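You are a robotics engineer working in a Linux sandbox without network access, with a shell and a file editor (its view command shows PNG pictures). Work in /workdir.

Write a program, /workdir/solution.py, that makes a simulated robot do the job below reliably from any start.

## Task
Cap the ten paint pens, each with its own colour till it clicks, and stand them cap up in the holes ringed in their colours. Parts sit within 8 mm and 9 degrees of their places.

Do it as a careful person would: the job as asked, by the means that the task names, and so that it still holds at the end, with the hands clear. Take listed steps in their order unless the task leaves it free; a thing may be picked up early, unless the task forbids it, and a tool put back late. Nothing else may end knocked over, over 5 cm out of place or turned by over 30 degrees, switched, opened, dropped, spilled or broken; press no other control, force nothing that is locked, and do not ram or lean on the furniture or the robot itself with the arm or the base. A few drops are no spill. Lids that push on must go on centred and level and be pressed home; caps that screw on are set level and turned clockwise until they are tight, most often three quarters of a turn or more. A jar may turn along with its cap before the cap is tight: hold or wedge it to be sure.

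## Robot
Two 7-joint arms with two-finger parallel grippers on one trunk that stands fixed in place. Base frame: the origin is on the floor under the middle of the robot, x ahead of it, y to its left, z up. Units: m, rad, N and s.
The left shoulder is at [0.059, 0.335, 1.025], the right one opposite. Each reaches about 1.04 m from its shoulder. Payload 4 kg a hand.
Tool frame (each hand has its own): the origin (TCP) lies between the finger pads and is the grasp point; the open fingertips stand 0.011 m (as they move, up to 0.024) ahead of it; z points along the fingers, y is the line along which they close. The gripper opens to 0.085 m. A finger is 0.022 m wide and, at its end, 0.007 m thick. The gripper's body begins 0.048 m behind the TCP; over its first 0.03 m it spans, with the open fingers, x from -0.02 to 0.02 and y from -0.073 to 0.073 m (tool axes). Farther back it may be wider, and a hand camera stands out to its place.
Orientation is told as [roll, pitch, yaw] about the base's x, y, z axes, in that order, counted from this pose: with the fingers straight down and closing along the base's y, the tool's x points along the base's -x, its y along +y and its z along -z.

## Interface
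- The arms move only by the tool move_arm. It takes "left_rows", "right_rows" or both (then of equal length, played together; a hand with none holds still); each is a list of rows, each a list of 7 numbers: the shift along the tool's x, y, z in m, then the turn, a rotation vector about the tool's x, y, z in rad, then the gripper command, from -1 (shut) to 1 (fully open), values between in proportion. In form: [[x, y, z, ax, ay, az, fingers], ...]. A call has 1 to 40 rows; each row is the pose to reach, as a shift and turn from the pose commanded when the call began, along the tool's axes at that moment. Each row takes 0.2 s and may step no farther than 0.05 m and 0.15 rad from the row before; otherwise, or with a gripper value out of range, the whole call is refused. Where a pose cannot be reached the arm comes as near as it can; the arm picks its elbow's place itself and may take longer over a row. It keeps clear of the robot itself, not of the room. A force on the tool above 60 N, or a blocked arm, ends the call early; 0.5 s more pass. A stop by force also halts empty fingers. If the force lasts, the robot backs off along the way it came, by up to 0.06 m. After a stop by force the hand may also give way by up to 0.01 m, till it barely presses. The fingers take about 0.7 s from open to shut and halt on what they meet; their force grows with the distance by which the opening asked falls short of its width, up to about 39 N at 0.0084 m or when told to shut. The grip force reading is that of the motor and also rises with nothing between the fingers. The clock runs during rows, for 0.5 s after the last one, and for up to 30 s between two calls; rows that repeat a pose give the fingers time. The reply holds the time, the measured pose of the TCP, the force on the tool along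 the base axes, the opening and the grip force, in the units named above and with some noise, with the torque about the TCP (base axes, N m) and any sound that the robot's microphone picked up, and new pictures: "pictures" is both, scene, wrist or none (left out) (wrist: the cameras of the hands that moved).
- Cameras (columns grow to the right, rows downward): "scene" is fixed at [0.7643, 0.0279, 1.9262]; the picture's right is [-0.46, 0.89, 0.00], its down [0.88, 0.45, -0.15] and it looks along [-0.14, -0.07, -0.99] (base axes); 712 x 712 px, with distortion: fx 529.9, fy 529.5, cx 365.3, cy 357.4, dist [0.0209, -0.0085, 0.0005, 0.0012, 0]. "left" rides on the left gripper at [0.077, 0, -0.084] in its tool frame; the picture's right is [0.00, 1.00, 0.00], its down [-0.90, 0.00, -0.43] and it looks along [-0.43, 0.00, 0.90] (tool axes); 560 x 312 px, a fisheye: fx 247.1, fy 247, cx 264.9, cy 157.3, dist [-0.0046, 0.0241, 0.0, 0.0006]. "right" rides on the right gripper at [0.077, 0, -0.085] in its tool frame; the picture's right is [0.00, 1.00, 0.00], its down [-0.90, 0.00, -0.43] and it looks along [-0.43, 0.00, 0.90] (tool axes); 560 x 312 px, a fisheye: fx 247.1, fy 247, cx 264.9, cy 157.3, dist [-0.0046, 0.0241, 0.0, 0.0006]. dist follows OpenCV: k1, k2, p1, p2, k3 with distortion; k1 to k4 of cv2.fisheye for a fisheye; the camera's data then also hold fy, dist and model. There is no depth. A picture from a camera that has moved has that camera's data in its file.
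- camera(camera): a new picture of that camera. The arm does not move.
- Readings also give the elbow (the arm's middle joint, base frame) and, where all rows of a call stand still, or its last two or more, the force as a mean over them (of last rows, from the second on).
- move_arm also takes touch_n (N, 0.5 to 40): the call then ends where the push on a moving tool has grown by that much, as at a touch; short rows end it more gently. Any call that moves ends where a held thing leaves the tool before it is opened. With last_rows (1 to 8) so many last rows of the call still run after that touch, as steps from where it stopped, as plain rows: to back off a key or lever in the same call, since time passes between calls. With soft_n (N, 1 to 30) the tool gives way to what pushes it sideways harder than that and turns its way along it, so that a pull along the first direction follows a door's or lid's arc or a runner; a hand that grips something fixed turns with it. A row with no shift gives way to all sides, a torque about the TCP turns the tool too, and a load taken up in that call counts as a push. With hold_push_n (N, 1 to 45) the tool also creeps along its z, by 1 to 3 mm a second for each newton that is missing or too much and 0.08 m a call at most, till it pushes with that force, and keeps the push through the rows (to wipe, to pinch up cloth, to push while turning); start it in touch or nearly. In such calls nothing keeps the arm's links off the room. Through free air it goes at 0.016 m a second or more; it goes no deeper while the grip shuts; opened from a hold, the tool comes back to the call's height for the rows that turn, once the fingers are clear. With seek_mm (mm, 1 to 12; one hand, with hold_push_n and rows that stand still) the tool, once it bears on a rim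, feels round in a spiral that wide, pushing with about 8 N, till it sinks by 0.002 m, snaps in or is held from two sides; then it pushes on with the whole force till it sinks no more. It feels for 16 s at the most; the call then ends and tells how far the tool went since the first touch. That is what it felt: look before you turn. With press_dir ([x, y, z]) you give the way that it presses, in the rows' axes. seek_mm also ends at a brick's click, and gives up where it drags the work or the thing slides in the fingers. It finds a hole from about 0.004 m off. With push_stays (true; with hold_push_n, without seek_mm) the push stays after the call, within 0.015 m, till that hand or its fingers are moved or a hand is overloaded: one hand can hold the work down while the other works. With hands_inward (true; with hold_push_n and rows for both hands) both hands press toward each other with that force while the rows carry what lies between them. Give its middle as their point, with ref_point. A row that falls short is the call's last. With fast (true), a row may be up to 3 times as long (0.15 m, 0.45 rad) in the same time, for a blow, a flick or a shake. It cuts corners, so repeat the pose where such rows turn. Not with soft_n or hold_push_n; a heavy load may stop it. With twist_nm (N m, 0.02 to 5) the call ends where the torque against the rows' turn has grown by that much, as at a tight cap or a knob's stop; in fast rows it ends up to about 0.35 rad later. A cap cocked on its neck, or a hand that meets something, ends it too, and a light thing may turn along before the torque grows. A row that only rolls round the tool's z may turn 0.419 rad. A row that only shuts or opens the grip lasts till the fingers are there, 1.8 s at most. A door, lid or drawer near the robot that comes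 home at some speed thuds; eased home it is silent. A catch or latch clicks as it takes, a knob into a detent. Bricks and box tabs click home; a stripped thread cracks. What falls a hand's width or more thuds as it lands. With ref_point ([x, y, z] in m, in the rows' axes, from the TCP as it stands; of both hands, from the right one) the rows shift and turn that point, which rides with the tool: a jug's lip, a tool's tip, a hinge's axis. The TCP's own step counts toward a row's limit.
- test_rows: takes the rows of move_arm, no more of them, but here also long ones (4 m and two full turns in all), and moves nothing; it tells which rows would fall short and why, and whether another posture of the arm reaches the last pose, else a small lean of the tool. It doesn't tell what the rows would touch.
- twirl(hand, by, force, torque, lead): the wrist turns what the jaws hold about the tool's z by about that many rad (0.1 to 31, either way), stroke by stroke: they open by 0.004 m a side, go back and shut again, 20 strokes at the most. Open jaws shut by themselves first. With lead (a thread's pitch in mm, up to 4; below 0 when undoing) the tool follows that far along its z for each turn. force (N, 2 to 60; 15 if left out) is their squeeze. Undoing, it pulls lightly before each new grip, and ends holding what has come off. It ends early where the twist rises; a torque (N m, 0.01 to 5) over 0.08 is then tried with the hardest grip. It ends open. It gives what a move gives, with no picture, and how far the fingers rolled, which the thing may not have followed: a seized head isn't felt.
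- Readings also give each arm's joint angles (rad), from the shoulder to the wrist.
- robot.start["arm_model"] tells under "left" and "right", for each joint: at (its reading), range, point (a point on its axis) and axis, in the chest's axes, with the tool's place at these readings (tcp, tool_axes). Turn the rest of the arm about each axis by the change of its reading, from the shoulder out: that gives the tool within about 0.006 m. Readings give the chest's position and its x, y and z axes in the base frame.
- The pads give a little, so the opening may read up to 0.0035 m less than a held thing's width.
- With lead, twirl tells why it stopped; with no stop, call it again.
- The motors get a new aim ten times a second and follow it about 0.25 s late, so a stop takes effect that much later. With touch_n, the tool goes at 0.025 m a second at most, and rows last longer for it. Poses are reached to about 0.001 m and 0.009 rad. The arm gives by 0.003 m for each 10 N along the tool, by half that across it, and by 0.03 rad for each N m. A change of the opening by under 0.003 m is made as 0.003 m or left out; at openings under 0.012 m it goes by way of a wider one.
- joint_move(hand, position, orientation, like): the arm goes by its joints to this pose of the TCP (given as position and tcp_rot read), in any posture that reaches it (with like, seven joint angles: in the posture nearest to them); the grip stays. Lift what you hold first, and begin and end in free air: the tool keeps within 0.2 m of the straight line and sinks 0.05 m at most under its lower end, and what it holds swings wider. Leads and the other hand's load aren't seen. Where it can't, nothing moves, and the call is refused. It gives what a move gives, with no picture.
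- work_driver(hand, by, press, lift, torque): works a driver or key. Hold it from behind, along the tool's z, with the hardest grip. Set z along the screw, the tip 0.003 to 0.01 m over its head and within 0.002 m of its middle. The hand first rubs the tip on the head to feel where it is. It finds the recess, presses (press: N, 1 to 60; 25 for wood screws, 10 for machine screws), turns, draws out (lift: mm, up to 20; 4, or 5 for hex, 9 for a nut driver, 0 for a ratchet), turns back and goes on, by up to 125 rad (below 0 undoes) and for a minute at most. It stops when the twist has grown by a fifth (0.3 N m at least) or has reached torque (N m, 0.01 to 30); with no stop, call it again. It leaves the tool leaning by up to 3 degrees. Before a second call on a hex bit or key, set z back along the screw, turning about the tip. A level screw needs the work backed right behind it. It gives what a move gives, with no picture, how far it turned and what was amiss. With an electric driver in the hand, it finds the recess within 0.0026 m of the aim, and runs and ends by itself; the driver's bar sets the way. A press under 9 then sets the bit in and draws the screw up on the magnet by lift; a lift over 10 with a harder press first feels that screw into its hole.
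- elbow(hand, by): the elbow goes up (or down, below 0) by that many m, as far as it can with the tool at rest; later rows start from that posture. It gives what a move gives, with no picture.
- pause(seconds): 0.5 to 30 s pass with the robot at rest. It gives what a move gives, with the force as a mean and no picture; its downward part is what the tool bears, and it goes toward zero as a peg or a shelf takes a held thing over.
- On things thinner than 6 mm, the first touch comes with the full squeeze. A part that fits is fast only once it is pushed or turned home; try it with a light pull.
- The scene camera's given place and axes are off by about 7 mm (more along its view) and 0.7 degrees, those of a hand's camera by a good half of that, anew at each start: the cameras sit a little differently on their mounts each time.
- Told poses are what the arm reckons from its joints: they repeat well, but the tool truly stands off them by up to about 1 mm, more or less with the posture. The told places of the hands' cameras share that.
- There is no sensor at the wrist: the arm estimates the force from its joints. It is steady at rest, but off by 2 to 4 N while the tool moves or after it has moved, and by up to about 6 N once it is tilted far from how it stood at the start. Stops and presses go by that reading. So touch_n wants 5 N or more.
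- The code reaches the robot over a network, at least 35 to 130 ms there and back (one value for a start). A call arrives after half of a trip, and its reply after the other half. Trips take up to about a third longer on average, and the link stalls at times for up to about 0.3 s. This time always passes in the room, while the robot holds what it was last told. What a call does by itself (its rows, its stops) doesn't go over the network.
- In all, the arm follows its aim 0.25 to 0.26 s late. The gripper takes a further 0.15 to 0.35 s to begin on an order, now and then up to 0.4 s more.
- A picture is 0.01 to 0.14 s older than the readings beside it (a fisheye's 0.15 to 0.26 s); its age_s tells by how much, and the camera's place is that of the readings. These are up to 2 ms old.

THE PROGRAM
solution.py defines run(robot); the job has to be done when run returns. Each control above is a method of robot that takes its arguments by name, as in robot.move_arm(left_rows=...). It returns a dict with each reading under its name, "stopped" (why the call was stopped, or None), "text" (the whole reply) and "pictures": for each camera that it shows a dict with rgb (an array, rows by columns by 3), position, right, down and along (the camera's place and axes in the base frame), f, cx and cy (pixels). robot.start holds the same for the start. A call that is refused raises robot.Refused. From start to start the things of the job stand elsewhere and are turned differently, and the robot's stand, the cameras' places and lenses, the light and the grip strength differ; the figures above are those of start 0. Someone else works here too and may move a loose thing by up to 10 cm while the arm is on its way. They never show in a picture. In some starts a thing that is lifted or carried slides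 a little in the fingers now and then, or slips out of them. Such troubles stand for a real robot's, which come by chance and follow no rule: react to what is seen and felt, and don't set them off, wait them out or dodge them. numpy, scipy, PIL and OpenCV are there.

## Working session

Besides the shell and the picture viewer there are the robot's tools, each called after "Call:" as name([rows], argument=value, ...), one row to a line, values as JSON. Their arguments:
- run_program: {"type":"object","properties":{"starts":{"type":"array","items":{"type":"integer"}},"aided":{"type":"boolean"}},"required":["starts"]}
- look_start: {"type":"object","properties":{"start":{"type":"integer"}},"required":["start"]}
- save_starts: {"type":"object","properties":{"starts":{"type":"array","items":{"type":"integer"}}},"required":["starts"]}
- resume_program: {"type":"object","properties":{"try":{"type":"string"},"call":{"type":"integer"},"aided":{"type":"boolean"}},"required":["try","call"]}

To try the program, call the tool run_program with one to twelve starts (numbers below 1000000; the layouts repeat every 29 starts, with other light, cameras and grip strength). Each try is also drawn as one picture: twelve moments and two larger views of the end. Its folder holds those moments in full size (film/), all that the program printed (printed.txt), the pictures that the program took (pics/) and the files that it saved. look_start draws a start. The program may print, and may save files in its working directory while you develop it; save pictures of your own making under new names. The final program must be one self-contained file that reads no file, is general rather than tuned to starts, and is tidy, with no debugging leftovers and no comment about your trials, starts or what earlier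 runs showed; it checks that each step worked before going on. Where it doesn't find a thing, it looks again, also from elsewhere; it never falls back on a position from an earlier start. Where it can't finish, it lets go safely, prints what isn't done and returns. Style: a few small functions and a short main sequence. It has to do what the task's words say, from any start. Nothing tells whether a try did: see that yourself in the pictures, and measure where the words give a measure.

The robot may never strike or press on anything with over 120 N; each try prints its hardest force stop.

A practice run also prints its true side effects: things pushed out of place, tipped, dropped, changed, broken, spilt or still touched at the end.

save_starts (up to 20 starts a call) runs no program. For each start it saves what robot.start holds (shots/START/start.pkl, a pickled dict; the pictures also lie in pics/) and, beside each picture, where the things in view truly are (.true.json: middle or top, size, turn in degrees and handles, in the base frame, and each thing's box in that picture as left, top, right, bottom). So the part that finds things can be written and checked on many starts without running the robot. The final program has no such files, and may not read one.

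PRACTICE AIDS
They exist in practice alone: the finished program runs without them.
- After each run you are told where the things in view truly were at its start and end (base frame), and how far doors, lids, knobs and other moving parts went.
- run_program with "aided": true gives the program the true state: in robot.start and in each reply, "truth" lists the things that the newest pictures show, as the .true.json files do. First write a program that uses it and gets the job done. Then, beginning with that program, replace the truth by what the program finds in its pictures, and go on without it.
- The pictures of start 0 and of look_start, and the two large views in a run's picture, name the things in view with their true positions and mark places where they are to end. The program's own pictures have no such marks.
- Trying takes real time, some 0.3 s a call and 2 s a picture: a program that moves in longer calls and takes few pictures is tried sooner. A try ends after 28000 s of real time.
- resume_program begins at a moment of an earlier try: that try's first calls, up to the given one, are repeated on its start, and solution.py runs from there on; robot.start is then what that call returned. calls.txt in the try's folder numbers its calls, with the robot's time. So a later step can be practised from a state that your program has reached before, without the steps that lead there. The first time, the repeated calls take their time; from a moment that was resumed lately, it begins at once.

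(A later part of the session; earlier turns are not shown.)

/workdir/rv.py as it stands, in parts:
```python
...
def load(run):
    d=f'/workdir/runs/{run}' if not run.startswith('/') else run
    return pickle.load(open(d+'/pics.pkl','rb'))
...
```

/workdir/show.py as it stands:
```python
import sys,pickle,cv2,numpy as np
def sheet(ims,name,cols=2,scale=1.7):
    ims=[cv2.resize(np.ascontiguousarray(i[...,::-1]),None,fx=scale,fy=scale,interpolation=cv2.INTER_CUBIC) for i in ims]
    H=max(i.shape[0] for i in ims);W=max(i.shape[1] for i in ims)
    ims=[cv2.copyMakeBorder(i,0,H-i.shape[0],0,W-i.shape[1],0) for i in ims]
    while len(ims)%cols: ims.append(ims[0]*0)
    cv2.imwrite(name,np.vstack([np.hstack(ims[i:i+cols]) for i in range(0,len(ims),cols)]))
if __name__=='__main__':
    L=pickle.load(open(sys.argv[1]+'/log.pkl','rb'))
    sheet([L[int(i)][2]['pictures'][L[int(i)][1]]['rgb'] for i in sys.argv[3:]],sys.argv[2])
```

Call:
run_program(starts=[0,1,2,3,4,5,6,7,8,12], aided=true)

```text
start 0: the program ran to its end; ended at 251 s after 167 calls; force stops 0; side effects: pen green cap is still touched; picture: runs/015_start0/film.png
truly, at the start (base frame, m): pen stand middle [0.689, -0.026, 0.781], turned 40.0 degrees; red paint pen middle [0.673, 0.255, 0.781], turned -90.0 degrees; orange paint pen middle [0.673, -0.221, 0.781], turned -90.0 degrees; yellow paint pen middle [0.673, 0.323, 0.781], turned -90.0 degrees; green paint pen middle [0.673, 0.187, 0.781], turned -90.0 degrees; teal paint pen middle [0.673, -0.289, 0.781], turned -90.0 degrees; blue paint pen middle [0.673, -0.255, 0.781], turned -90.0 degrees; purple paint pen middle [0.673, 0.289, 0.781], turned -90.0 degrees; pink paint pen middle [0.673, -0.187, 0.781],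 turned -90.0 degrees; brown paint pen middle [0.673, -0.323, 0.781], turned -90.0 degrees; black paint pen middle [0.673, 0.221, 0.781], turned -90.0 degrees; red pen cap middle [0.609, -0.445, 0.768], turned 49.0 degrees; orange pen cap middle [0.75, -0.507, 0.768], turned 29.0 degrees; yellow pen cap middle [0.567, 0.359, 0.768], turned -147.0 degrees; green pen cap middle [0.783, -0.18, 0.768], turned -161.0 degrees; teal pen cap middle [0.565, 0.429, 0.768], turned 119.0 degrees
truly, at the end (base frame, m): pen stand middle [0.689, -0.026, 0.781], turned 40.0 degrees; red paint pen middle [0.673, 0.256, 0.781], turned -90.0 degrees; orange paint pen middle [0.673, -0.221, 0.781], turned -90.0 degrees; yellow paint pen middle [0.673, 0.324, 0.781], turned -90.0 degrees; green paint pen middle [0.66, 0.128, 0.767], turned -61.0 degrees; teal paint pen middle [0.674, -0.289, 0.781], turned -90.0 degrees; blue paint pen middle [0.673, -0.255, 0.781], turned -90.0 degrees; purple paint pen middle [0.655, 0.147, 0.78], turned -177.0 degrees; pink paint pen middle [0.674, -0.187, 0.78], turned -90.0 degrees; brown paint pen middle [0.674, -0.323, 0.781], turned -90.0 degrees; black paint pen middle [0.673, 0.222, 0.781], turned -90.0 degrees; red pen cap middle [0.668, -0.204, 0.774], turned -86.0 degrees; orange pen cap middle [0.841, -0.07, 0.771], turned -95.0 degrees; yellow pen cap middle [0.674, 0.238, 0.78], turned -95.0 degrees; green pen cap middle [0.693, -0.419, 0.983], turned -179.0 degrees; teal pen cap middle [0.566, 0.105, 0.768], turned 69.0 degrees
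Setback: the teal pen was missed
Setback: the blue pen was missed
Setback: the pink pen was missed
Setback: the brown pen was missed
Setback: the black pen was missed

start 1: the program ran to its end; ended at 240 s after 163 calls; force stops 0; side effects: pen green cap is still touched; picture: runs/015_start1/film.png
truly, at the start (base frame, m): pen stand middle [0.643, -0.064, 0.781], turned -93.0 degrees; red paint pen middle [0.584, 0.174, 0.781], turned -91.0 degrees; orange paint pen middle [0.573, -0.271, 0.781], turned -90.0 degrees; yellow paint pen middle [0.586, 0.242, 0.781], turned -91.0 degrees; green paint pen middle [0.583, 0.106, 0.781], turned -91.0 degrees; teal paint pen middle [0.573, -0.339, 0.781], turned -90.0 degrees; blue paint pen middle [0.573, -0.305, 0.781], turned -90.0 degrees; purple paint pen middle [0.585, 0.208, 0.781], turned -91.0 degrees; pink paint pen middle [0.573, -0.237, 0.781], turned -90.0 degrees; brown paint pen middle [0.573, -0.373, 0.781], turned -90.0 degrees; black paint pen middle [0.583, 0.14, 0.781], turned -91.0 degrees; red pen cap middle [0.711, -0.443, 0.768], turned 147.0 degrees; orange pen cap middle [0.471, -0.417, 0.768], turned 1.0 degrees; yellow pen cap middle [0.473, 0.255, 0.768], turned -5.0 degrees; green pen cap middle [0.676, -0.296, 0.768], turned 178.0 degrees; teal pen cap middle [0.636, 0.31, 0.774], turned 124.0 degrees
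truly, at the end (base frame, m): pen stand middle [0.643, -0.064, 0.781], turned -93.0 degrees; red paint pen middle [0.584, 0.175, 0.781], turned -91.0 degrees; orange paint pen middle [0.573, -0.271, 0.781], turned -90.0 degrees; yellow paint pen middle [0.586, 0.243, 0.781], turned -91.0 degrees; green paint pen middle [0.583, 0.107, 0.78], turned -91.0 degrees; teal paint pen middle [0.573, -0.339, 0.781], turned -90.0 degrees; blue paint pen middle [0.573, -0.305, 0.781], turned -90.0 degrees; purple paint pen middle [0.604, 0.358, 0.768], turned -97.0 degrees; pink paint pen middle [0.573, -0.237, 0.781], turned -90.0 degrees; brown paint pen middle [0.573, -0.373, 0.781], turned -90.0 degrees; black paint pen middle [0.583, 0.142, 0.781], turned -91.0 degrees; red pen cap middle [0.618, -0.06, 0.81], turned 119.0 degrees; orange pen cap middle [0.462, -0.351, 0.768], turned 0.0 degrees; yellow pen cap middle [0.597, 0.262, 0.785], turned -89.0 degrees; green pen cap middle [0.591, -0.42, 0.982], turned -180.0 degrees; teal pen cap middle [0.623, 0.293, 0.774], turned -77.0 degrees
Setback: the orange cap was missed
Setback: the green pen was missed
Setback: the teal pen was missed
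Setback: the blue pen was missed
Setback: the pink pen was missed
Setback: the brown pen was missed
Setback: the black pen was missed

start 2: the program ran to its end; ended at 217 s after 152 calls; force stops 0; side effects: pen yellow cap is still touched; pen green cap is still touched; picture: runs/015_start2/film.png
truly, at the start (base frame, m): pen stand middle [0.706, -0.013, 0.783], turned 144.0 degrees; red paint pen middle [0.673, 0.205, 0.781], turned -90.0 degrees; orange paint pen middle [0.673, -0.271, 0.781], turned -90.0 degrees; yellow paint pen middle [0.673, 0.273, 0.781], turned -90.0 degrees; green paint pen middle [0.673, 0.137, 0.781], turned -90.0 degrees; teal paint pen middle [0.673, -0.339, 0.781], turned -90.0 degrees; blue paint pen middle [0.673, -0.305, 0.781], turned -90.0 degrees; purple paint pen middle [0.673, 0.239, 0.781], turned -90.0 degrees; pink paint pen middle [0.673, -0.237, 0.781], turned -90.0 degrees; brown paint pen middle [0.673, -0.373, 0.781], turned -90.0 degrees; black paint pen middle [0.673, 0.171, 0.781], turned -90.0 degrees; red pen cap middle [0.576, -0.332, 0.768], turned -1.0 degrees; orange pen cap middle [0.568, -0.475, 0.768], turned 166.0 degrees; yellow pen cap middle [0.776, 0.249, 0.768], turned 179.0 degrees; green pen cap middle [0.749, -0.485, 0.768], turned 93.0 degrees; teal pen cap middle [0.611, 0.313, 0.786], turned -90.0 degrees
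truly, at the end (base frame, m): pen stand middle [0.706, -0.013, 0.783], turned 144.0 degrees; red paint pen middle [0.673, 0.205, 0.781], turned -90.0 degrees; orange paint pen middle [0.673, -0.271, 0.781], turned -90.0 degrees; yellow paint pen middle [0.673, 0.273, 0.781], turned -90.0 degrees; green paint pen middle [0.674, 0.137, 0.781], turned -90.0 degrees; teal paint pen middle [0.674, -0.339, 0.781], turned -90.0 degrees; blue paint pen middle [0.673, -0.305, 0.781], turned -90.0 degrees; purple paint pen middle [0.674, 0.239, 0.781], turned -90.0 degrees; pink paint pen middle [0.674, -0.237, 0.781], turned -90.0 degrees; brown paint pen middle [0.674, -0.373, 0.781], turned -90.0 degrees; black paint pen middle [0.674, 0.171, 0.781], turned -90.0 degrees; red pen cap middle [0.741, -0.443, 0.776], turned 114.0 degrees; orange pen cap middle [0.569, -0.475, 0.768], turned 166.0 degrees; yellow pen cap middle [0.682, 0.42, 0.983], turned 180.0 degrees; green pen cap middle [0.689, -0.42, 0.984], turned 0.0 degrees; teal pen cap middle [0.611, 0.313, 0.786], turned -90.0 degrees
Setback: the orange cap was missed
Setback: the teal cap was missed
Setback: the green pen was missed
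Setback: the teal pen was missed
Setback: the blue pen was missed
Setback: the purple pen was missed
Setback: the pink pen was missed
Setback: the brown pen was missed
Setback: the black pen was missed

start 3: the program ran to its end; ended at 220 s after 148 calls; force stops 0; side effects: pen red cap is still touched; picture: runs/015_start3/film.png
truly, at the start (base frame, m): pen stand middle [0.618, -0.005, 0.783], turned -21.0 degrees; red paint pen middle [0.551, 0.243, 0.781], turned -90.0 degrees; orange paint pen middle [0.573, -0.221, 0.781], turned -90.0 degrees; yellow paint pen middle [0.551, 0.311, 0.781], turned -90.0 degrees; green paint pen middle [0.551, 0.175, 0.781], turned -90.0 degrees; teal paint pen middle [0.573, -0.289, 0.781], turned -90.0 degrees; blue paint pen middle [0.573, -0.255, 0.781], turned -90.0 degrees; purple paint pen middle [0.551, 0.277, 0.781], turned -90.0 degrees; pink paint pen middle [0.573, -0.187, 0.781], turned -90.0 degrees; brown paint pen middle [0.573, -0.323, 0.781], turned -90.0 degrees; black paint pen middle [0.551, 0.209, 0.781], turned -90.0 degrees; red pen cap middle [0.476, -0.367, 0.768], turned 0.0 degrees; orange pen cap middle [0.709, -0.315, 0.768], turned -174.0 degrees; yellow pen cap middle [0.561, 0.388, 0.774], turned -45.0 degrees; green pen cap middle [0.556, -0.36, 0.774], turned 13.0 degrees; teal pen cap middle [0.483, 0.433, 0.768], turned -96.0 degrees
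truly, at the end (base frame, m): pen stand middle [0.618, -0.005, 0.783], turned -21.0 degrees; red paint pen middle [0.551, 0.243, 0.781], turned -90.0 degrees; orange paint pen middle [0.573, -0.221, 0.781], turned -90.0 degrees; yellow paint pen middle [0.551, 0.312, 0.781], turned -90.0 degrees; green paint pen middle [0.551, 0.175, 0.78], turned -90.0 degrees; teal paint pen middle [0.574, -0.289, 0.781], turned -90.0 degrees; blue paint pen middle [0.573, -0.255, 0.781], turned -90.0 degrees; purple paint pen middle [0.55, 0.277, 0.781], turned -90.0 degrees; pink paint pen middle [0.573, -0.187, 0.781], turned -90.0 degrees; brown paint pen middle [0.574, -0.323, 0.781], turned -90.0 degrees; black paint pen middle [0.551, 0.209, 0.781], turned -90.0 degrees; red pen cap middle [0.603, -0.42, 0.986], turned 0.0 degrees; orange pen cap middle [0.71, -0.314, 0.768], turned -174.0 degrees; yellow pen cap middle [0.614, 0.218, 0.774], turned -106.0 degrees; green pen cap middle [0.556, -0.36, 0.774], turned 13.0 degrees; teal pen cap middle [0.544, 0.268, 0.794], turned 170.0 degrees
Setback: the orange cap was missed
Setback: the green cap was missed
Setback: the green pen was missed
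Setback: the teal pen was missed
Setback: the blue pen was missed
Setback: the left hand did not get to its goal (out of reach)
Setback: the left hand did not get to its goal (out of reach)
Setback: the brown pen was missed
Setback: the black pen was missed

start 4: the program ran to its end; ended at 285 s after 187 calls; force stops 0; side effects: pen red cap on the floor; picture: runs/015_start4/film.png
truly, at the start (base frame, m): pen stand middle [0.636, -0.036, 0.781], turned 3.0 degrees; red paint pen middle [0.604, 0.296, 0.781], turned -90.0 degrees; orange paint pen middle [0.629, -0.199, 0.781], turned -84.0 degrees; yellow paint pen middle [0.604, 0.364, 0.781], turned -90.0 degrees; green paint pen middle [0.605, 0.228, 0.781], turned -90.0 degrees; teal paint pen middle [0.636, -0.267, 0.781], turned -84.0 degrees; blue paint pen middle [0.633, -0.233, 0.781], turned -84.0 degrees; purple paint pen middle [0.604, 0.33, 0.781], turned -90.0 degrees; pink paint pen middle [0.625, -0.165, 0.781], turned -84.0 degrees; brown paint pen middle [0.64, -0.301, 0.781], turned -84.0 degrees; black paint pen middle [0.605, 0.262, 0.781], turned -90.0 degrees; red pen cap middle [0.525, -0.224, 0.768], turned -7.0 degrees; orange pen cap middle [0.595, -0.489, 0.768], turned -121.0 degrees; yellow pen cap middle [0.678, 0.436, 0.774], turned -16.0 degrees; green pen cap middle [0.717, -0.366, 0.774], turned -13.0 degrees; teal pen cap middle [0.542, 0.403, 0.786], turned -90.0 degrees
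truly, at the end (base frame, m): pen stand middle [0.636, -0.036, 0.781], turned 3.0 degrees; red paint pen middle [0.604, 0.296, 0.781], turned -89.0 degrees; orange paint pen middle [0.629, -0.199, 0.781], turned -84.0 degrees; yellow paint pen middle [0.604, 0.364, 0.781], turned -90.0 degrees; green paint pen middle [0.549, 0.057, 0.767], turned 69.0 degrees; teal paint pen middle [0.601, -0.101, 0.767], turned -93.0 degrees; blue paint pen middle [0.686, -0.111, 0.767], turned -71.0 degrees; purple paint pen middle [0.626, 0.122, 0.768], turned -141.0 degrees; pink paint pen middle [0.622, -0.34, 0.773], turned -59.0 degrees; brown paint pen middle [0.486, -0.574, 0.767], turned 43.0 degrees; black paint pen middle [0.661, 0.255, 0.785], turned -144.0 degrees; red pen cap middle [0.276, -0.087, 0.008], turned -99.0 degrees; orange pen cap middle [0.524, -0.14, 0.768], turned -97.0 degrees; yellow pen cap middle [0.669, 0.123, 0.768], turned -26.0 degrees; green pen cap middle [0.685, -0.089, 0.768], turned 93.0 degrees; teal pen cap middle [0.592, 0.025, 0.768], turned 68.0 degrees
Setback: the left hand did not get to its goal (stopped in row 7 (right hand): the held thing left the tool; the commanded pose is now the measured one)

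start 5: the program ran to its end; ended at 263 s after 179 calls; force stops 0; side effects: pen green on the floor; pen pink cap on the floor; pen green cap is still touched; picture: runs/015_start5/film.png
truly, at the start (base frame, m): pen stand middle [0.633, -0.002, 0.781], turned -118.0 degrees; red paint pen middle [0.623, 0.255, 0.781], turned -90.0 degrees; orange paint pen middle [0.633, -0.218, 0.781], turned -90.0 degrees; yellow paint pen middle [0.623, 0.323, 0.781], turned -90.0 degrees; green paint pen middle [0.623, 0.187, 0.781], turned -90.0 degrees; teal paint pen middle [0.633, -0.286, 0.781], turned -90.0 degrees; blue paint pen middle [0.633, -0.252, 0.781], turned -90.0 degrees; purple paint pen middle [0.623, 0.289, 0.781], turned -90.0 degrees; pink paint pen middle [0.633, -0.184, 0.781], turned -90.0 degrees; brown paint pen middle [0.633, -0.32, 0.781], turned -90.0 degrees; black paint pen middle [0.623, 0.221, 0.781], turned -90.0 degrees; red pen cap middle [0.603, -0.365, 0.774], turned -177.0 degrees; orange pen cap middle [0.648, -0.349, 0.774], turned -152.0 degrees; yellow pen cap middle [0.625, 0.363, 0.786], turned -90.0 degrees; green pen cap middle [0.588, -0.437, 0.768], turned -93.0 degrees; teal pen cap middle [0.583, 0.361, 0.774], turned -55.0 degrees
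truly, at the end (base frame, m): pen stand middle [0.633, -0.002, 0.781], turned -118.0 degrees; red paint pen middle [0.623, 0.256, 0.781], turned -90.0 degrees; orange paint pen middle [0.633, -0.217, 0.781], turned -90.0 degrees; yellow paint pen middle [0.623, 0.325, 0.781], turned -90.0 degrees; green paint pen middle [0.446, 0.043, 0.008], turned -133.0 degrees; teal paint pen middle [0.633, -0.286, 0.781], turned -90.0 degrees; blue paint pen middle [0.633, -0.251, 0.78], turned -90.0 degrees; purple paint pen middle [0.591, 0.291, 0.795], turned -178.0 degrees; pink paint pen middle [0.633, -0.184, 0.781], turned -90.0 degrees; brown paint pen middle [0.634, -0.32, 0.781], turned -90.0 degrees; black paint pen middle [0.63, 0.136, 0.768], turned -67.0 degrees; red pen cap middle [0.55, -0.271, 0.778], turned 123.0 degrees; orange pen cap middle [0.677, -0.136, 0.768], turned 94.0 degrees; yellow pen cap middle [0.652, 0.358, 0.774], turned -164.0 degrees; green pen cap middle [0.638, -0.42, 0.983], turned 0.0 degrees; teal pen cap middle [0.551, 0.414, 0.777], turned 69.0 degrees
Setback: the teal pen was missed
Setback: the blue pen was missed
Setback: the pink pen was missed
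Setback: the brown pen was missed

start 6: the program ran to its end; ended at 280 s after 181 calls; force stops 0; side effects: pen green cap on the floor; pen blue on the floor; pen teal cap is still touched; picture: runs/015_start6/film.png
truly, at the start (base frame, m): pen stand middle [0.609, -0.042, 0.781], turned -66.0 degrees; red paint pen middle [0.573, 0.205, 0.781], turned -90.0 degrees; orange paint pen middle [0.582, -0.27, 0.781], turned -86.0 degrees; yellow paint pen middle [0.573, 0.273, 0.781], turned -90.0 degrees; green paint pen middle [0.573, 0.137, 0.781], turned -90.0 degrees; teal paint pen middle [0.587, -0.338, 0.781], turned -86.0 degrees; blue paint pen middle [0.585, -0.304, 0.781], turned -86.0 degrees; purple paint pen middle [0.573, 0.239, 0.781], turned -90.0 degrees; pink paint pen middle [0.58, -0.236, 0.781], turned -86.0 degrees; brown paint pen middle [0.589, -0.372, 0.781], turned -86.0 degrees; black paint pen middle [0.573, 0.171, 0.781], turned -90.0 degrees; red pen cap middle [0.672, -0.41, 0.786], turned -163.0 degrees; orange pen cap middle [0.622, -0.404, 0.774], turned -86.0 degrees; yellow pen cap middle [0.511, 0.349, 0.774], turned -73.0 degrees; green pen cap middle [0.473, -0.358, 0.768], turned 174.0 degrees; teal pen cap middle [0.475, 0.109, 0.768], turned 17.0 degrees
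truly, at the end (base frame, m): pen stand middle [0.609, -0.042, 0.781], turned -66.0 degrees; red paint pen middle [0.573, 0.206, 0.781], turned -90.0 degrees; orange paint pen middle [0.582, -0.267, 0.781], turned -86.0 degrees; yellow paint pen middle [0.573, 0.274, 0.781], turned -90.0 degrees; green paint pen middle [0.519, -0.34, 0.774], turned 3.0 degrees; teal paint pen middle [0.52, -0.162, 0.771], turned -155.0 degrees; purple paint pen middle [0.573, 0.24, 0.781], turned -90.0 degrees; pink paint pen middle [0.58, -0.233, 0.781], turned -86.0 degrees; brown paint pen middle [0.579, -0.368, 0.774], turned 171.0 degrees; black paint pen middle [0.627, -0.304, 0.782], turned 76.0 degrees; red pen cap middle [0.576, -0.218, 0.777], turned -86.0 degrees; orange pen cap middle [0.618, -0.142, 0.81], turned -7.0 degrees; yellow pen cap middle [0.596, 0.331, 0.774], turned 103.0 degrees; teal pen cap middle [0.593, 0.419, 0.984], turned 0.0 degrees; blue pen cap middle [0.643, 0.339, 0.774], turned 156.0 degrees; purple pen cap middle [0.492, -0.464, 0.768], turned -2.0 degrees
Setback: the purple pen was missed
Setback: the pink pen was missed

start 7: the program ran to its end; ended at 234 s after 156 calls; force stops 0; side effects: pen green cap is still touched; pen teal cap is still touched; picture: runs/015_start7/film.png
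truly, at the start (base frame, m): pen stand middle [0.697, -0.04, 0.781], turned 99.0 degrees; red paint pen middle [0.623, 0.205, 0.781], turned -90.0 degrees; orange paint pen middle [0.623, -0.271, 0.781], turned -90.0 degrees; yellow paint pen middle [0.623, 0.273, 0.781], turned -90.0 degrees; green paint pen middle [0.623, 0.137, 0.781], turned -90.0 degrees; teal paint pen middle [0.623, -0.339, 0.781], turned -90.0 degrees; blue paint pen middle [0.623, -0.305, 0.781], turned -90.0 degrees; purple paint pen middle [0.623, 0.239, 0.781], turned -90.0 degrees; pink paint pen middle [0.623, -0.237, 0.781], turned -90.0 degrees; brown paint pen middle [0.623, -0.373, 0.781], turned -90.0 degrees; black paint pen middle [0.623, 0.171, 0.781], turned -90.0 degrees; red pen cap middle [0.512, -0.304, 0.768], turned 176.0 degrees; orange pen cap middle [0.751, -0.488, 0.768], turned -20.0 degrees; yellow pen cap middle [0.642, 0.353, 0.775], turned -47.0 degrees; green pen cap middle [0.525, -0.377, 0.768], turned -3.0 degrees; teal pen cap middle [0.524, 0.151, 0.768], turned 5.0 degrees
truly, at the end (base frame, m): pen stand middle [0.697, -0.04, 0.781], turned 99.0 degrees; red paint pen middle [0.624, 0.206, 0.78], turned -90.0 degrees; orange paint pen middle [0.623, -0.27, 0.781], turned -90.0 degrees; yellow paint pen middle [0.623, 0.274, 0.781], turned -90.0 degrees; green paint pen middle [0.624, 0.138, 0.781], turned -90.0 degrees; teal paint pen middle [0.623, -0.339, 0.78], turned -90.0 degrees; blue paint pen middle [0.622, -0.304, 0.78], turned -90.0 degrees; purple paint pen middle [0.625, 0.239, 0.781], turned -90.0 degrees; pink paint pen middle [0.624, -0.236, 0.781], turned -90.0 degrees; brown paint pen middle [0.623, -0.372, 0.781], turned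 -90.0 degrees; black paint pen middle [0.624, 0.171, 0.781], turned -90.0 degrees; red pen cap middle [0.59, -0.321, 0.781], turned 142.0 degrees; orange pen cap middle [0.688, -0.041, 0.81], turned 71.0 degrees; yellow pen cap middle [0.687, 0.437, 0.768], turned -67.0 degrees; green pen cap middle [0.649, -0.419, 0.988], turned 0.0 degrees; teal pen cap middle [0.648, 0.419, 0.984], turned 1.0 degrees
Setback: the green pen was missed
Setback: the teal pen was missed
Setback: the blue pen was missed
Setback: the purple pen was missed
Setback: the pink pen was missed
Setback: the brown pen was missed
Setback: the black pen was missed

start 8: the program ran to its end; ended at 209 s after 155 calls; force stops 0; side effects: pen orange cap is still touched; pen teal cap is still touched; picture: runs/015_start8/film.png
truly, at the start (base frame, m): pen stand middle [0.628, -0.065, 0.781], turned 20.0 degrees; red paint pen middle [0.623, 0.255, 0.781], turned -90.0 degrees; orange paint pen middle [0.623, -0.221, 0.781], turned -90.0 degrees; yellow paint pen middle [0.623, 0.323, 0.781], turned -90.0 degrees; green paint pen middle [0.623, 0.187, 0.781], turned -90.0 degrees; teal paint pen middle [0.623, -0.289, 0.781], turned -90.0 degrees; blue paint pen middle [0.623, -0.255, 0.781], turned -90.0 degrees; purple paint pen middle [0.623, 0.289, 0.781], turned -90.0 degrees; pink paint pen middle [0.623, -0.187, 0.781], turned -90.0 degrees; brown paint pen middle [0.623, -0.323, 0.781], turned -90.0 degrees; black paint pen middle [0.623, 0.221, 0.781], turned -90.0 degrees; red pen cap middle [0.561, -0.363, 0.786], turned -90.0 degrees; orange pen cap middle [0.727, -0.319, 0.768], turned -4.0 degrees; yellow pen cap middle [0.609, 0.409, 0.774], turned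 78.0 degrees; green pen cap middle [0.752, -0.189, 0.768], turned 178.0 degrees; teal pen cap middle [0.526, 0.353, 0.768], turned -1.0 degrees
truly, at the end (base frame, m): pen stand middle [0.628, -0.065, 0.781], turned 20.0 degrees; red paint pen middle [0.623, 0.255, 0.781], turned -90.0 degrees; orange paint pen middle [0.623, -0.221, 0.781], turned -90.0 degrees; yellow paint pen middle [0.623, 0.323, 0.781], turned -90.0 degrees; green paint pen middle [0.624, 0.187, 0.781], turned -90.0 degrees; teal paint pen middle [0.624, -0.289, 0.781], turned -90.0 degrees; blue paint pen middle [0.624, -0.255, 0.781], turned -90.0 degrees; purple paint pen middle [0.624, 0.289, 0.781], turned -90.0 degrees; pink paint pen middle [0.623, -0.187, 0.781], turned -90.0 degrees; brown paint pen middle [0.623, -0.323, 0.781], turned -90.0 degrees; black paint pen middle [0.624, 0.221, 0.781], turned -90.0 degrees; red pen cap middle [0.61, -0.357, 0.774], turned -44.0 degrees; orange pen cap middle [0.63, -0.42, 0.982], turned 0.0 degrees; yellow pen cap middle [0.616, 0.24, 0.774], turned 88.0 degrees; green pen cap middle [0.756, -0.189, 0.768], turned 178.0 degrees; teal pen cap middle [0.641, 0.419, 0.986], turned 0.0 degrees
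Setback: the green cap was missed
Setback: the green pen was missed
Setback: the teal pen was missed
Setback: the blue pen was missed
Setback: the purple pen was missed
Setback: the pink pen was missed
Setback: the brown pen was missed
Setback: the black pen was missed

start 12: the program ran to its end; ended at 247 s after 166 calls; force stops 0; side effects: pen orange cap is still touched; picture: runs/015_start12/film.png
truly, at the start (base frame, m): pen stand middle [0.655, 0.076, 0.783], turned -175.0 degrees; red paint pen middle [0.623, 0.285, 0.781], turned -90.0 degrees; orange paint pen middle [0.623, -0.171, 0.781], turned -90.0 degrees; yellow paint pen middle [0.623, 0.353, 0.781], turned -90.0 degrees; green paint pen middle [0.623, 0.217, 0.781], turned -90.0 degrees; teal paint pen middle [0.623, -0.239, 0.781], turned -90.0 degrees; blue paint pen middle [0.623, -0.205, 0.781], turned -90.0 degrees; purple paint pen middle [0.623, 0.319, 0.781], turned -90.0 degrees; pink paint pen middle [0.623, -0.137, 0.781], turned -90.0 degrees; brown paint pen middle [0.623, -0.273, 0.781], turned -90.0 degrees; black paint pen middle [0.623, 0.251, 0.781], turned -90.0 degrees; red pen cap middle [0.577, -0.399, 0.768], turned -100.0 degrees; orange pen cap middle [0.724, -0.271, 0.768], turned -179.0 degrees; yellow pen cap middle [0.635, 0.485, 0.768], turned 117.0 degrees; green pen cap middle [0.625, -0.313, 0.786], turned -90.0 degrees; teal pen cap middle [0.561, 0.393, 0.786], turned -90.0 degrees
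truly, at the end (base frame, m): pen stand middle [0.655, 0.076, 0.783], turned -175.0 degrees; red paint pen middle [0.623, 0.285, 0.78], turned -90.0 degrees; orange paint pen middle [0.623, -0.171, 0.781], turned -90.0 degrees; yellow paint pen middle [0.623, 0.353, 0.781], turned -90.0 degrees; green paint pen middle [0.625, 0.136, 0.768], turned -93.0 degrees; teal paint pen middle [0.623, -0.239, 0.781], turned -90.0 degrees; blue paint pen middle [0.623, -0.205, 0.781], turned -90.0 degrees; purple paint pen middle [0.637, 0.303, 0.785], turned 71.0 degrees; pink paint pen middle [0.623, -0.137, 0.781], turned -90.0 degrees; brown paint pen middle [0.623, -0.273, 0.781], turned -90.0 degrees; black paint pen middle [0.69, 0.362, 0.775], turned -140.0 degrees; red pen cap middle [0.682, -0.029, 0.768], turned -68.0 degrees; orange pen cap middle [0.635, -0.42, 0.982], turned -179.0 degrees; yellow pen cap middle [0.624, 0.428, 0.774], turned -8.0 degrees; green pen cap middle [0.625, -0.313, 0.786], turned -90.0 degrees; teal pen cap middle [0.603, -0.102, 0.774], turned -29.0 degrees
Setback: the green cap was missed
Setback: the teal pen was missed
Setback: the blue pen was missed
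Setback: the pink pen was missed
Setback: the brown pen was missed
```

```bash
cd /workdir; ls runs/015_start4; cat > drops.py <<'E'
import glob,pickle,sys,numpy as np
rows=[]
for d in sorted(glob.glob(f'runs/{sys.argv[1]}_*')):
    P=pickle.load(open(d+'/pics.pkl','rb')); T={}
    for p in P[-18:]:
        T.update({t['name']:t for t in p['truth'] or []})
    for l in open(d+'/drops.txt'):
        c,k,h,x,y,s,e,heard=l.split(); h,x,y,s,e=map(float,(h,x,y,s,e))
        t=T.get(c+(' pen cap' if k=='cap' else ' paint pen'))
        q=np.array(t['centre']) if t else None
        if q is not None and q[2]>0.9: continue
        rows.append((h,k,d[9:],c,round(x-e,2),round(y,2),None if q is None else np.round([q[0]-x,(q[1]-y)*s,q[2]],3),heard))
for r in sorted(rows,key=lambda r:r[:2]): print(*r)
E
python3 drops.py 015; grep -B8 -A2 "left the tool" runs/015_start4/log.txt | sed 's/q\[[^]]*\]//g' | cut -c1-200; cat runs/015_start4/drops.txt | head -3
```

```text
calls.txt
drops.txt
film
film.png
log.txt
pics
pics.pkl
printed.txt
solution.py
states.pkl
0.065 cap start0 yellow 0.12 0.09 [0.009 0.146 0.78 ] None
0.065 cap start1 yellow 0.17 0.19 [-0.019  0.074  0.785] None
0.065 cap start12 yellow 0.15 0.27 [-0.012  0.153  0.774] None
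0.065 cap start3 yellow 0.14 0.17 [0.031 0.045 0.774] None
0.065 cap start4 yellow 0.16 0.06 [0.02  0.063 0.768] None
0.065 cap start5 yellow 0.16 0.23 [0.008 0.126 0.774] None
0.065 cap start6 yellow 0.15 0.25 [0.011 0.079 0.774] None
0.065 cap start7 yellow 0.14 0.29 [0.055 0.152 0.768] None
0.065 cap start8 yellow 0.15 0.11 [-0.016  0.131  0.774] None
0.065 pen start0 green 0.16 0.01 [-0.04   0.122  0.767] thud
0.065 pen start0 purple 0.12 0.04 [-0.002  0.107  0.78 ] None
0.065 pen start1 purple 0.17 0.25 [-0.012  0.108  0.768] None
0.065 pen start12 green 0.15 0.11 [-0.011  0.026  0.768] None
0.065 pen start12 purple 0.12 0.16 [0.027 0.139 0.785] None
0.065 pen start12 black 0.17 0.21 [0.036 0.151 0.775] None
0.065 pen start4 green 0.11 0.07 [-0.047 -0.014  0.767] None
0.065 pen start4 purple 0.14 0.01 [0.002 0.114 0.768] None
0.065 pen start4 black 0.16 0.11 [0.016 0.149 0.785] None
0.065 pen start5 green 0.11 0.09 [-0.144 -0.049  0.008] thud,thud,thud
0.065 pen start5 purple 0.11 0.2 [0.002 0.09  0.795] None
0.065 pen start5 black 0.15 0.09 [-0.001  0.05   0.768] None
0.065 pen start6 green 0.16 -0.25 [-0.078  0.092  0.774] None
0.065 pen start6 black 0.15 -0.18 [0.034 0.123 0.782] None
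0.13 cap start0 red 0.1 -0.15 [0.026 0.056 0.774] None
0.13 cap start1 red 0.17 -0.03 [0.002 0.029 0.81 ] None
0.13 cap start12 red 0.16 -0.02 [0.038 0.009 0.768] thud
0.13 cap start2 red 0.11 -0.03 [0.097 0.414 0.776] None
0.13 cap start4 green 0.16 -0.08 [0.039 0.005 0.768] thud
0.13 cap start5 red 0.14 -0.16 [-0.073  0.11   0.778] None
0.13 cap start6 red 0.1 -0.11 [0.034 0.109 0.777] None
0.13 cap start6 green 0.13 -0.19 [-0.329 -0.114  0.008] thud,thud,thud
0.13 cap start7 red 0.12 -0.18 [-0.02   0.141  0.781] None
0.13 cap start8 red 0.11 -0.25 [0.016 0.107 0.774] thud
0.13 pen start4 teal 0.1 -0.13 [ 0.011 -0.034  0.767] thud,thud
0.13 pen start4 pink 0.14 -0.2 [-0.     0.143  0.773] thud
0.13 pen start6 teal 0.1 -0.09 [-0.019  0.07   0.771] None
0.25 cap start0 orange 0.17 -0.03 [0.133 0.042 0.771] thud
0.25 cap start0 teal 0.13 0.05 [-0.105  0.059  0.768] thud
0.25 cap start1 teal 0.13 0.17 [0.054 0.122 0.774] thud
0.25 cap start12 teal 0.16 0.03 [-0.041 -0.131  0.774] thud
0.25 cap start3 teal 0.11 0.18 [-0.007  0.092  0.794] thud
0.25 cap start4 orange 0.11 -0.04 [-0.069  0.098  0.768] thud
0.25 cap start4 teal 0.11 0.16 [-0.003 -0.138  0.768] thud
0.25 cap start5 orange 0.13 -0.04 [0.061 0.096 0.768] thud
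0.25 cap start5 teal 0.14 0.28 [-0.071  0.139  0.777] thud,thud
0.25 cap start6 orange 0.18 -0.08 [0.002 0.067 0.81 ] thud
0.25 cap start7 orange 0.15 -0.1 [ 0.051 -0.063  0.81 ] thud
0.25 pen start4 blue 0.17 -0.08 [0.029 0.029 0.767] thud
0.25 pen start4 brown 0.11 -0.23 [-0.114  0.34   0.767] thud,thud
0.25 pen start6 blue 0.12 -0.21 [-0.019  0.023  0.008] thud,thud,thud,thud
0.25 pen start6 brown 0.11 -0.21 [0.027 0.153 0.774] thud
  311   72.4 c30 p12    mv 24    l* p[ 637.2  419.9 1000.5] w30.4 F[ 1.  -0.9 -0.5]  r* p[ 516.8 -223.1  854. ] w36.0 F[-1.4 -2.1 -1.1] 
  314   72.4 c31 p13   recheck red cap [ 525.1 -224.1  768.5   82.1    0. ] match 0.89 err [ 0.1 -0.1  0.5] moved 0.5
  315   72.4 c31 p13   grip right red cap cost 0.4 [ 4.3 16.4 -0. ] tilt 3 open 46.4
  317   74.2 c32 p13    mv 4    r* p[ 518.6 -223.   806.7] w46.8 F[-2.  -0.7  0.1] 
  319   75.6 c33 p13    mv 1 {'touch_n': 8}   l p[ 637.3  419.9 1000.5] w30.4 F[ 0.7 -1.2 -0.3]  r* p[ 519.4 -224.   783.8] w46.8 F[-3.  -1.1 -0.5] 
  322   77.3 c34 p13    mv 1    r* p[ 519.5 -223.9  784.2] w40.0 F[-3.  -1.1 -0.4] 
  325   78.6 c35 p13    mv 4    r* p[ 516.1 -223.7  864.6] w40.0 F[-3.2 -2.   0.7] 
  330   80.0 c36 p13    mv ELBOW right  [ 0.6  0.6  0.5  1.8 -0.3  0.8 -0.1]
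  335   81.8 c38 p13    mv 18  stopped in row 7 (right hand): the held thing left the tool; the commanded pose is now the measured one thud l* p[ 637.1  420.2 1000.3] w30.4 F[ 0.2 -0.6  0.5]  r* p[ 56
  335   81.8 c38 p13 GRASP right cap 
  342   85.5 c40 p13    mv 12   thud l* p[ 637.3  420.2 1000.2] w30.4 F[ 0.4 -0.1 -0.9]  r* p[ 595.3 -487.8  857. ] w36.0 F[-0.6 -3.  -0.2] 
orange cap 0.25 0.5926919469188597 -0.04225224492258377 -1 0.48700000000000015 thud
yellow cap 0.065 0.6485205739057461 0.05987454888100334 1 0.48700000000000015 None
green cap 0.13 0.6459208052514792 -0.0837816905727277 -1 0.48700000000000015 thud
```

```bash
cd /workdir && cat rv.py; cat edit.py; cat mock.py | head -80
```

```text
"""replay helpers for pics.pkl"""
import sys,pickle,cv2,numpy as np,types,glob
sys.path.insert(0,'/workdir')
import sol as S
from show import sheet
np.set_printoptions(suppress=True,precision=1,linewidth=200)
def load(run):
    d=f'/workdir/runs/{run}' if not run.startswith('/') else run
    return pickle.load(open(d+'/pics.pkl','rb'))
def rgb(r): return cv2.imdecode(r['pic']['rgb'],1)
def hands(r,mounts=None):
    hs=[]
    for i,(n,h) in enumerate(zip(('left','right'),r['hands'])):
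        o=S.Hand.__new__(S.Hand); o.__dict__.update(h); o.name=n; o.side=1-2*i; o.shoulder=np.array([.059,.335*o.side,1.025]); o.joints=[0]*7; o.shunned=[]; o.opening=0
        if mounts is not None: o.mount=mounts[i]
        if o.load: o.load=S.Thing(*o.load,o.pose@o.hold)
        hs.append(o)
    return hs
def view(r,mounts=None,mask=True):
    hs=hands(r,mounts); return S.View(dict(r['pic'],rgb=rgb(r)),hs[r['cam']=='right'],[p for h in hs for p in h.pieces()] if mask else [])
def things(r): return [S.Thing(*t) for t in r['things']]
def draw(v,ths,scale=2,crop=None,gamma=.7,col=(255,255,0),pieces=()):
    im=(255*(v.picture['rgb']/255.)**gamma).astype(np.uint8); im=cv2.resize(im,None,fx=scale,fy=scale,interpolation=cv2.INTER_CUBIC)
    for q in [S.apply(t.pose,p) for t in ths if t.pose is not None for _,p in t.parts()]+list(pieces):
        if S.apply(np.linalg.inv(v.pose),q)[:,2].min()>.005:
            e=v.pixels(S.outline(q,v.pose[:3,3],.002)[0])
            for u in (e+.5)*scale-.5:
                if 0<=u[0]<im.shape[1]-1 and 0<=u[1]<im.shape[0]-1: im[int(round(u[1])),int(round(u[0]))]=col
    if crop is not None:
        c,w,h=crop; c=v.pixels(np.array([c]))[0] if len(c)==3 else c
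        im=cv2.getRectSubPix(im,(w*scale,h*scale),(float(c[0]*scale),float(c[1]*scale)))
    return im
if __name__=='__main__':
    L=load(sys.argv[1]); ims=[]
    for i in sys.argv[2:]:
        r=L[int(i)-1]; ims.append(draw(view(r,mask=False),things(r)))
    sheet(ims,'v/a.png',2,.85)
def sub(f,a,b,n=1):
    f='/workdir/src/'+f if '/' not in f else f
    s=open(f).read(); assert s.count(a)>=1,(f,a); open(f,'w').write(s.replace(a,b) if n==0 else s.replace(a,b,n))
def between(f,start,end,new):
    f='/workdir/src/'+f if '/' not in f else f
    s=open(f).read(); a=s.index(start); b=s.index(end,a+1) if end else len(s); open(f,'w').write(s[:a]+new+s[b:])
"""Offline stand-in for the robot: only for catching coding errors."""
import sys,os,importlib.util,numpy as np,cv2,util,pickle
from numpy.linalg import inv,norm
sys.path.insert(0,'/workdir'); import solution as S
from solution import place,shift,turn,apply,Thing,Rotation
class Mock:
    class Refused(Exception): pass
    def __init__(s,n,events=None):
        s.start=st=util.load(n); T=util.truth(n); s.t=0; s.calls=0; s.events=events or {}; s.r=np.random.default_rng(n)
        s.h={h:S.Hand(h,st) for h in('left','right')}; s.cam={}
        for k,h in s.h.items():
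            p=st['pictures'][k]; c=place(p['position']); c[:3,:3]=np.c_[p['right'],p['down'],p['along']]; s.cam[k]=inv(h.pose)@c; h.last_joint=h.joints[6]
        s.tab=tb=S.Table(0.5); t=T['pen stand']; tb.stand.pose=place([*t['centre'][:2],.802])@turn('z',t['yaw'])
        for tr,c,sg in zip(tb.trays,('red','blue'),(1,-1)):
            t=T[c+' paint pen']; tr.pose=place([*t['centre'][:2],.76])@turn('z',t['yaw']+90)@shift(.002,.04*sg)
        for k,c in enumerate(S.PAINTS):
            t=T[c+' paint pen']; tb.pens[c].pose=place(t['centre'])@turn('z',t['yaw']+90)
            t=T.get(c+' pen cap')
            if t: tb.caps[c].pose=place(t['centre'])@turn('z',t['yaw']-90)@turn('y',t['tilt']-90)
            else:
                sg=1 if c in('blue','pink','black') else -1
                tb.caps[c].pose=tb.trays[sg<0].pose@shift((k-7)*.05,sg*.21,.008)@turn('z',s.r.uniform(0,360))
    def rods(s): return [*s.tab.pens.values(),*s.tab.caps.values()]
    def move_arm(s,touch_n=None,**k):
        out={'stopped':None}; s.calls+=1
        for n,h in s.h.items():
            if n+'_rows' not in k: continue
            R=np.array(k[n+'_rows']); assert 1<=len(R)<=40; ps=np.concatenate([np.eye(4)[None],place(R[:,:3],R[:,3:6])]); d=S.steps(inv(ps[:-1])@ps[1:])
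            assert norm(d[:,:3],axis=1).max()<=.05 and norm(d[:,3:],axis=1).max()<=.15 and abs(R[:,6]).max()<=1,d
            o=h.pose; want=(R[-1,6]+1)*.0425
            if want>.016: 
                if h.load and not s.h['left' if n=='right' else 'right'].load is h.load: s.rest(h.load)
                h.load=None
            for p in ps[1:]:
                h.pose=o@p; r=h.posture(h.pose); h.last_joint+=(r[3]-h.last_joint+np.pi)%(2*np.pi)-np.pi
                if abs(h.last_joint)>3.3 or r[0]>.735: S.say('MOCK range',n,r,h.last_joint)
                if h.load: h.load.pose=h.pose@h.hold
                oth=s.h['left' if n=='right' else 'right']
                if h.load and h.load.kind=='cap' and oth.load and oth.load.kind=='pen':
                    e=inv(oth.load.pose)@h.load.pose
                    if norm(e[1:3,3])<.008 and 0<e[0,3]<.084:
                        if e[0,0]<0 or norm(e[1:3,3])>.003: out['stopped']='touch'; break
                        if e[0,3]<.052: out['heard']='snap'; pen=oth.load; pen.kind='capped pen'; del s.tab.caps[pen.colour]; h.load=pen; h.hold=inv(h.pose)@pen.pose; break
            if want<.01 and not h.load:
                for t in s.rods():
                    b=apply(inv(h.pose),t.balls()[:,:3])
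                    if ((abs(b[:,0])<.012)&(abs(b[:,1])<h.width/2)&(b[:,2]<.028)&(b[:,2]>-.014)).any(): h.load=t; h.hold=S.centred(inv(h.pose)@t.pose); t.pose=h.pose@h.hold; break
            h.width=(.0398 if abs(h.hold[1,0])>.7 else .0168 if h.load.kind=='cap' else .0148) if h.load else want
        s.t+=1
        if s.calls in s.events: s.events[s.calls](s)
        for n,h in s.h.items():
            out.update({n+'_position':h.pose[:3,3],n+'_tcp_rot':Rotation.from_matrix((h.pose@turn('y',180))[:3,:3]).as_euler('xyz'),n+'_grip_width':h.width,n+'_elbow':h.shoulder+(0,0,.4),n+'_joint angles':[1]*6+[h.last_joint],n+'_contact_force':[0,0,0]})
        return {**out,'time':s.t}
    def test_rows(s,**k): return {'text':'every row is in reach'}
    def elbow(s,hand,by): return s.move_arm()
    def rest(s,t):
        if t.kind=='capped pen' and norm((s.tab.seat(t.colour)-t.pose)[:2,3])<.004: t.pose=s.tab.seat(t.colour); S.say('MOCK stood',t.colour); return
        p=t.pose[:3,3].copy(); S.say('MOCK rest',t.colour,t.kind,p*1e3); p[2]=s.tab.floor(p)+.008; t.pose=place(p)@turn('z',np.degrees(np.arctan2(t.pose[1,0],t.pose[0,0])))
    def camera(s,camera):
        h=s.h[camera]; c=h.pose@s.cam[camera]; p=dict(s.start['pictures'][camera],position=c[:3,3],right=c[:3,0],down=c[:3,1],along=c[:3,2])
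        v=S.View.__new__(S.View); v.picture=p; v.told=c; v.hand=h
        im=np.zeros((312*2,560*2,3),np.uint8); im[:]=S.GROUNDS['cloth']; L={**S.PAINTS,**S.GROUNDS}; tb=s.tab
        D=[(9,L['wood'],t.pieces()[0]) for t in tb.trays]+[(8,L['wood'],tb.stand.pieces()[0])]+[(7,L[l[0]],apply(tb.stand.pose,q)) for l,q in tb.stand.parts()]
        for t in s.rods():
            for (l,_),q in zip(t.parts(),t.pieces()): D.append((norm(q.mean(0)-c[:3,3]),L[l[0]],q))
            if t.kind=='cap' and (inv(t.pose)@c[:,3])[0]<-.02: D.append((D[-1][0]-1e-6,np.multiply(L[t.colour],.3),apply(t.pose,S.rod((-.02,.0066)))))
        for g in s.h.values(): D+=[(norm(q.mean(0)-c[:3,3]),(35,33,30),q.mean(0)+(q-q.mean(0))*.9) for q in g.pieces()]
        for _,col,q in sorted(D,key=lambda d:-d[0]):
            if apply(inv(c),q)[:,2].min()>.005:
                e=S.outline(q,c[:3,3],.001)[0]; cv2.fillPoly(im,[np.round((v.pixels(e)*2+.5)*8).astype(np.int32)],tuple(map(float,col)),cv2.LINE_8,3)
        p['rgb']=((cv2.resize(im,(560,312),interpolation=cv2.INTER_AREA)+s.r.normal(0,2,(312,560,3)))/h.gain).clip(0,255).astype(np.uint8)
        tr=[dict(name=t.colour+(' pen cap' if t.kind=='cap' else ' paint pen'),centre=t.pose[:3,3].copy(),yaw=0,tilt=0) for t in s.rods()]
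        return {'pictures':{camera:p},'truth':tr}
if __name__=='__main__': S.run(Mock(int(sys.argv[1])))
```

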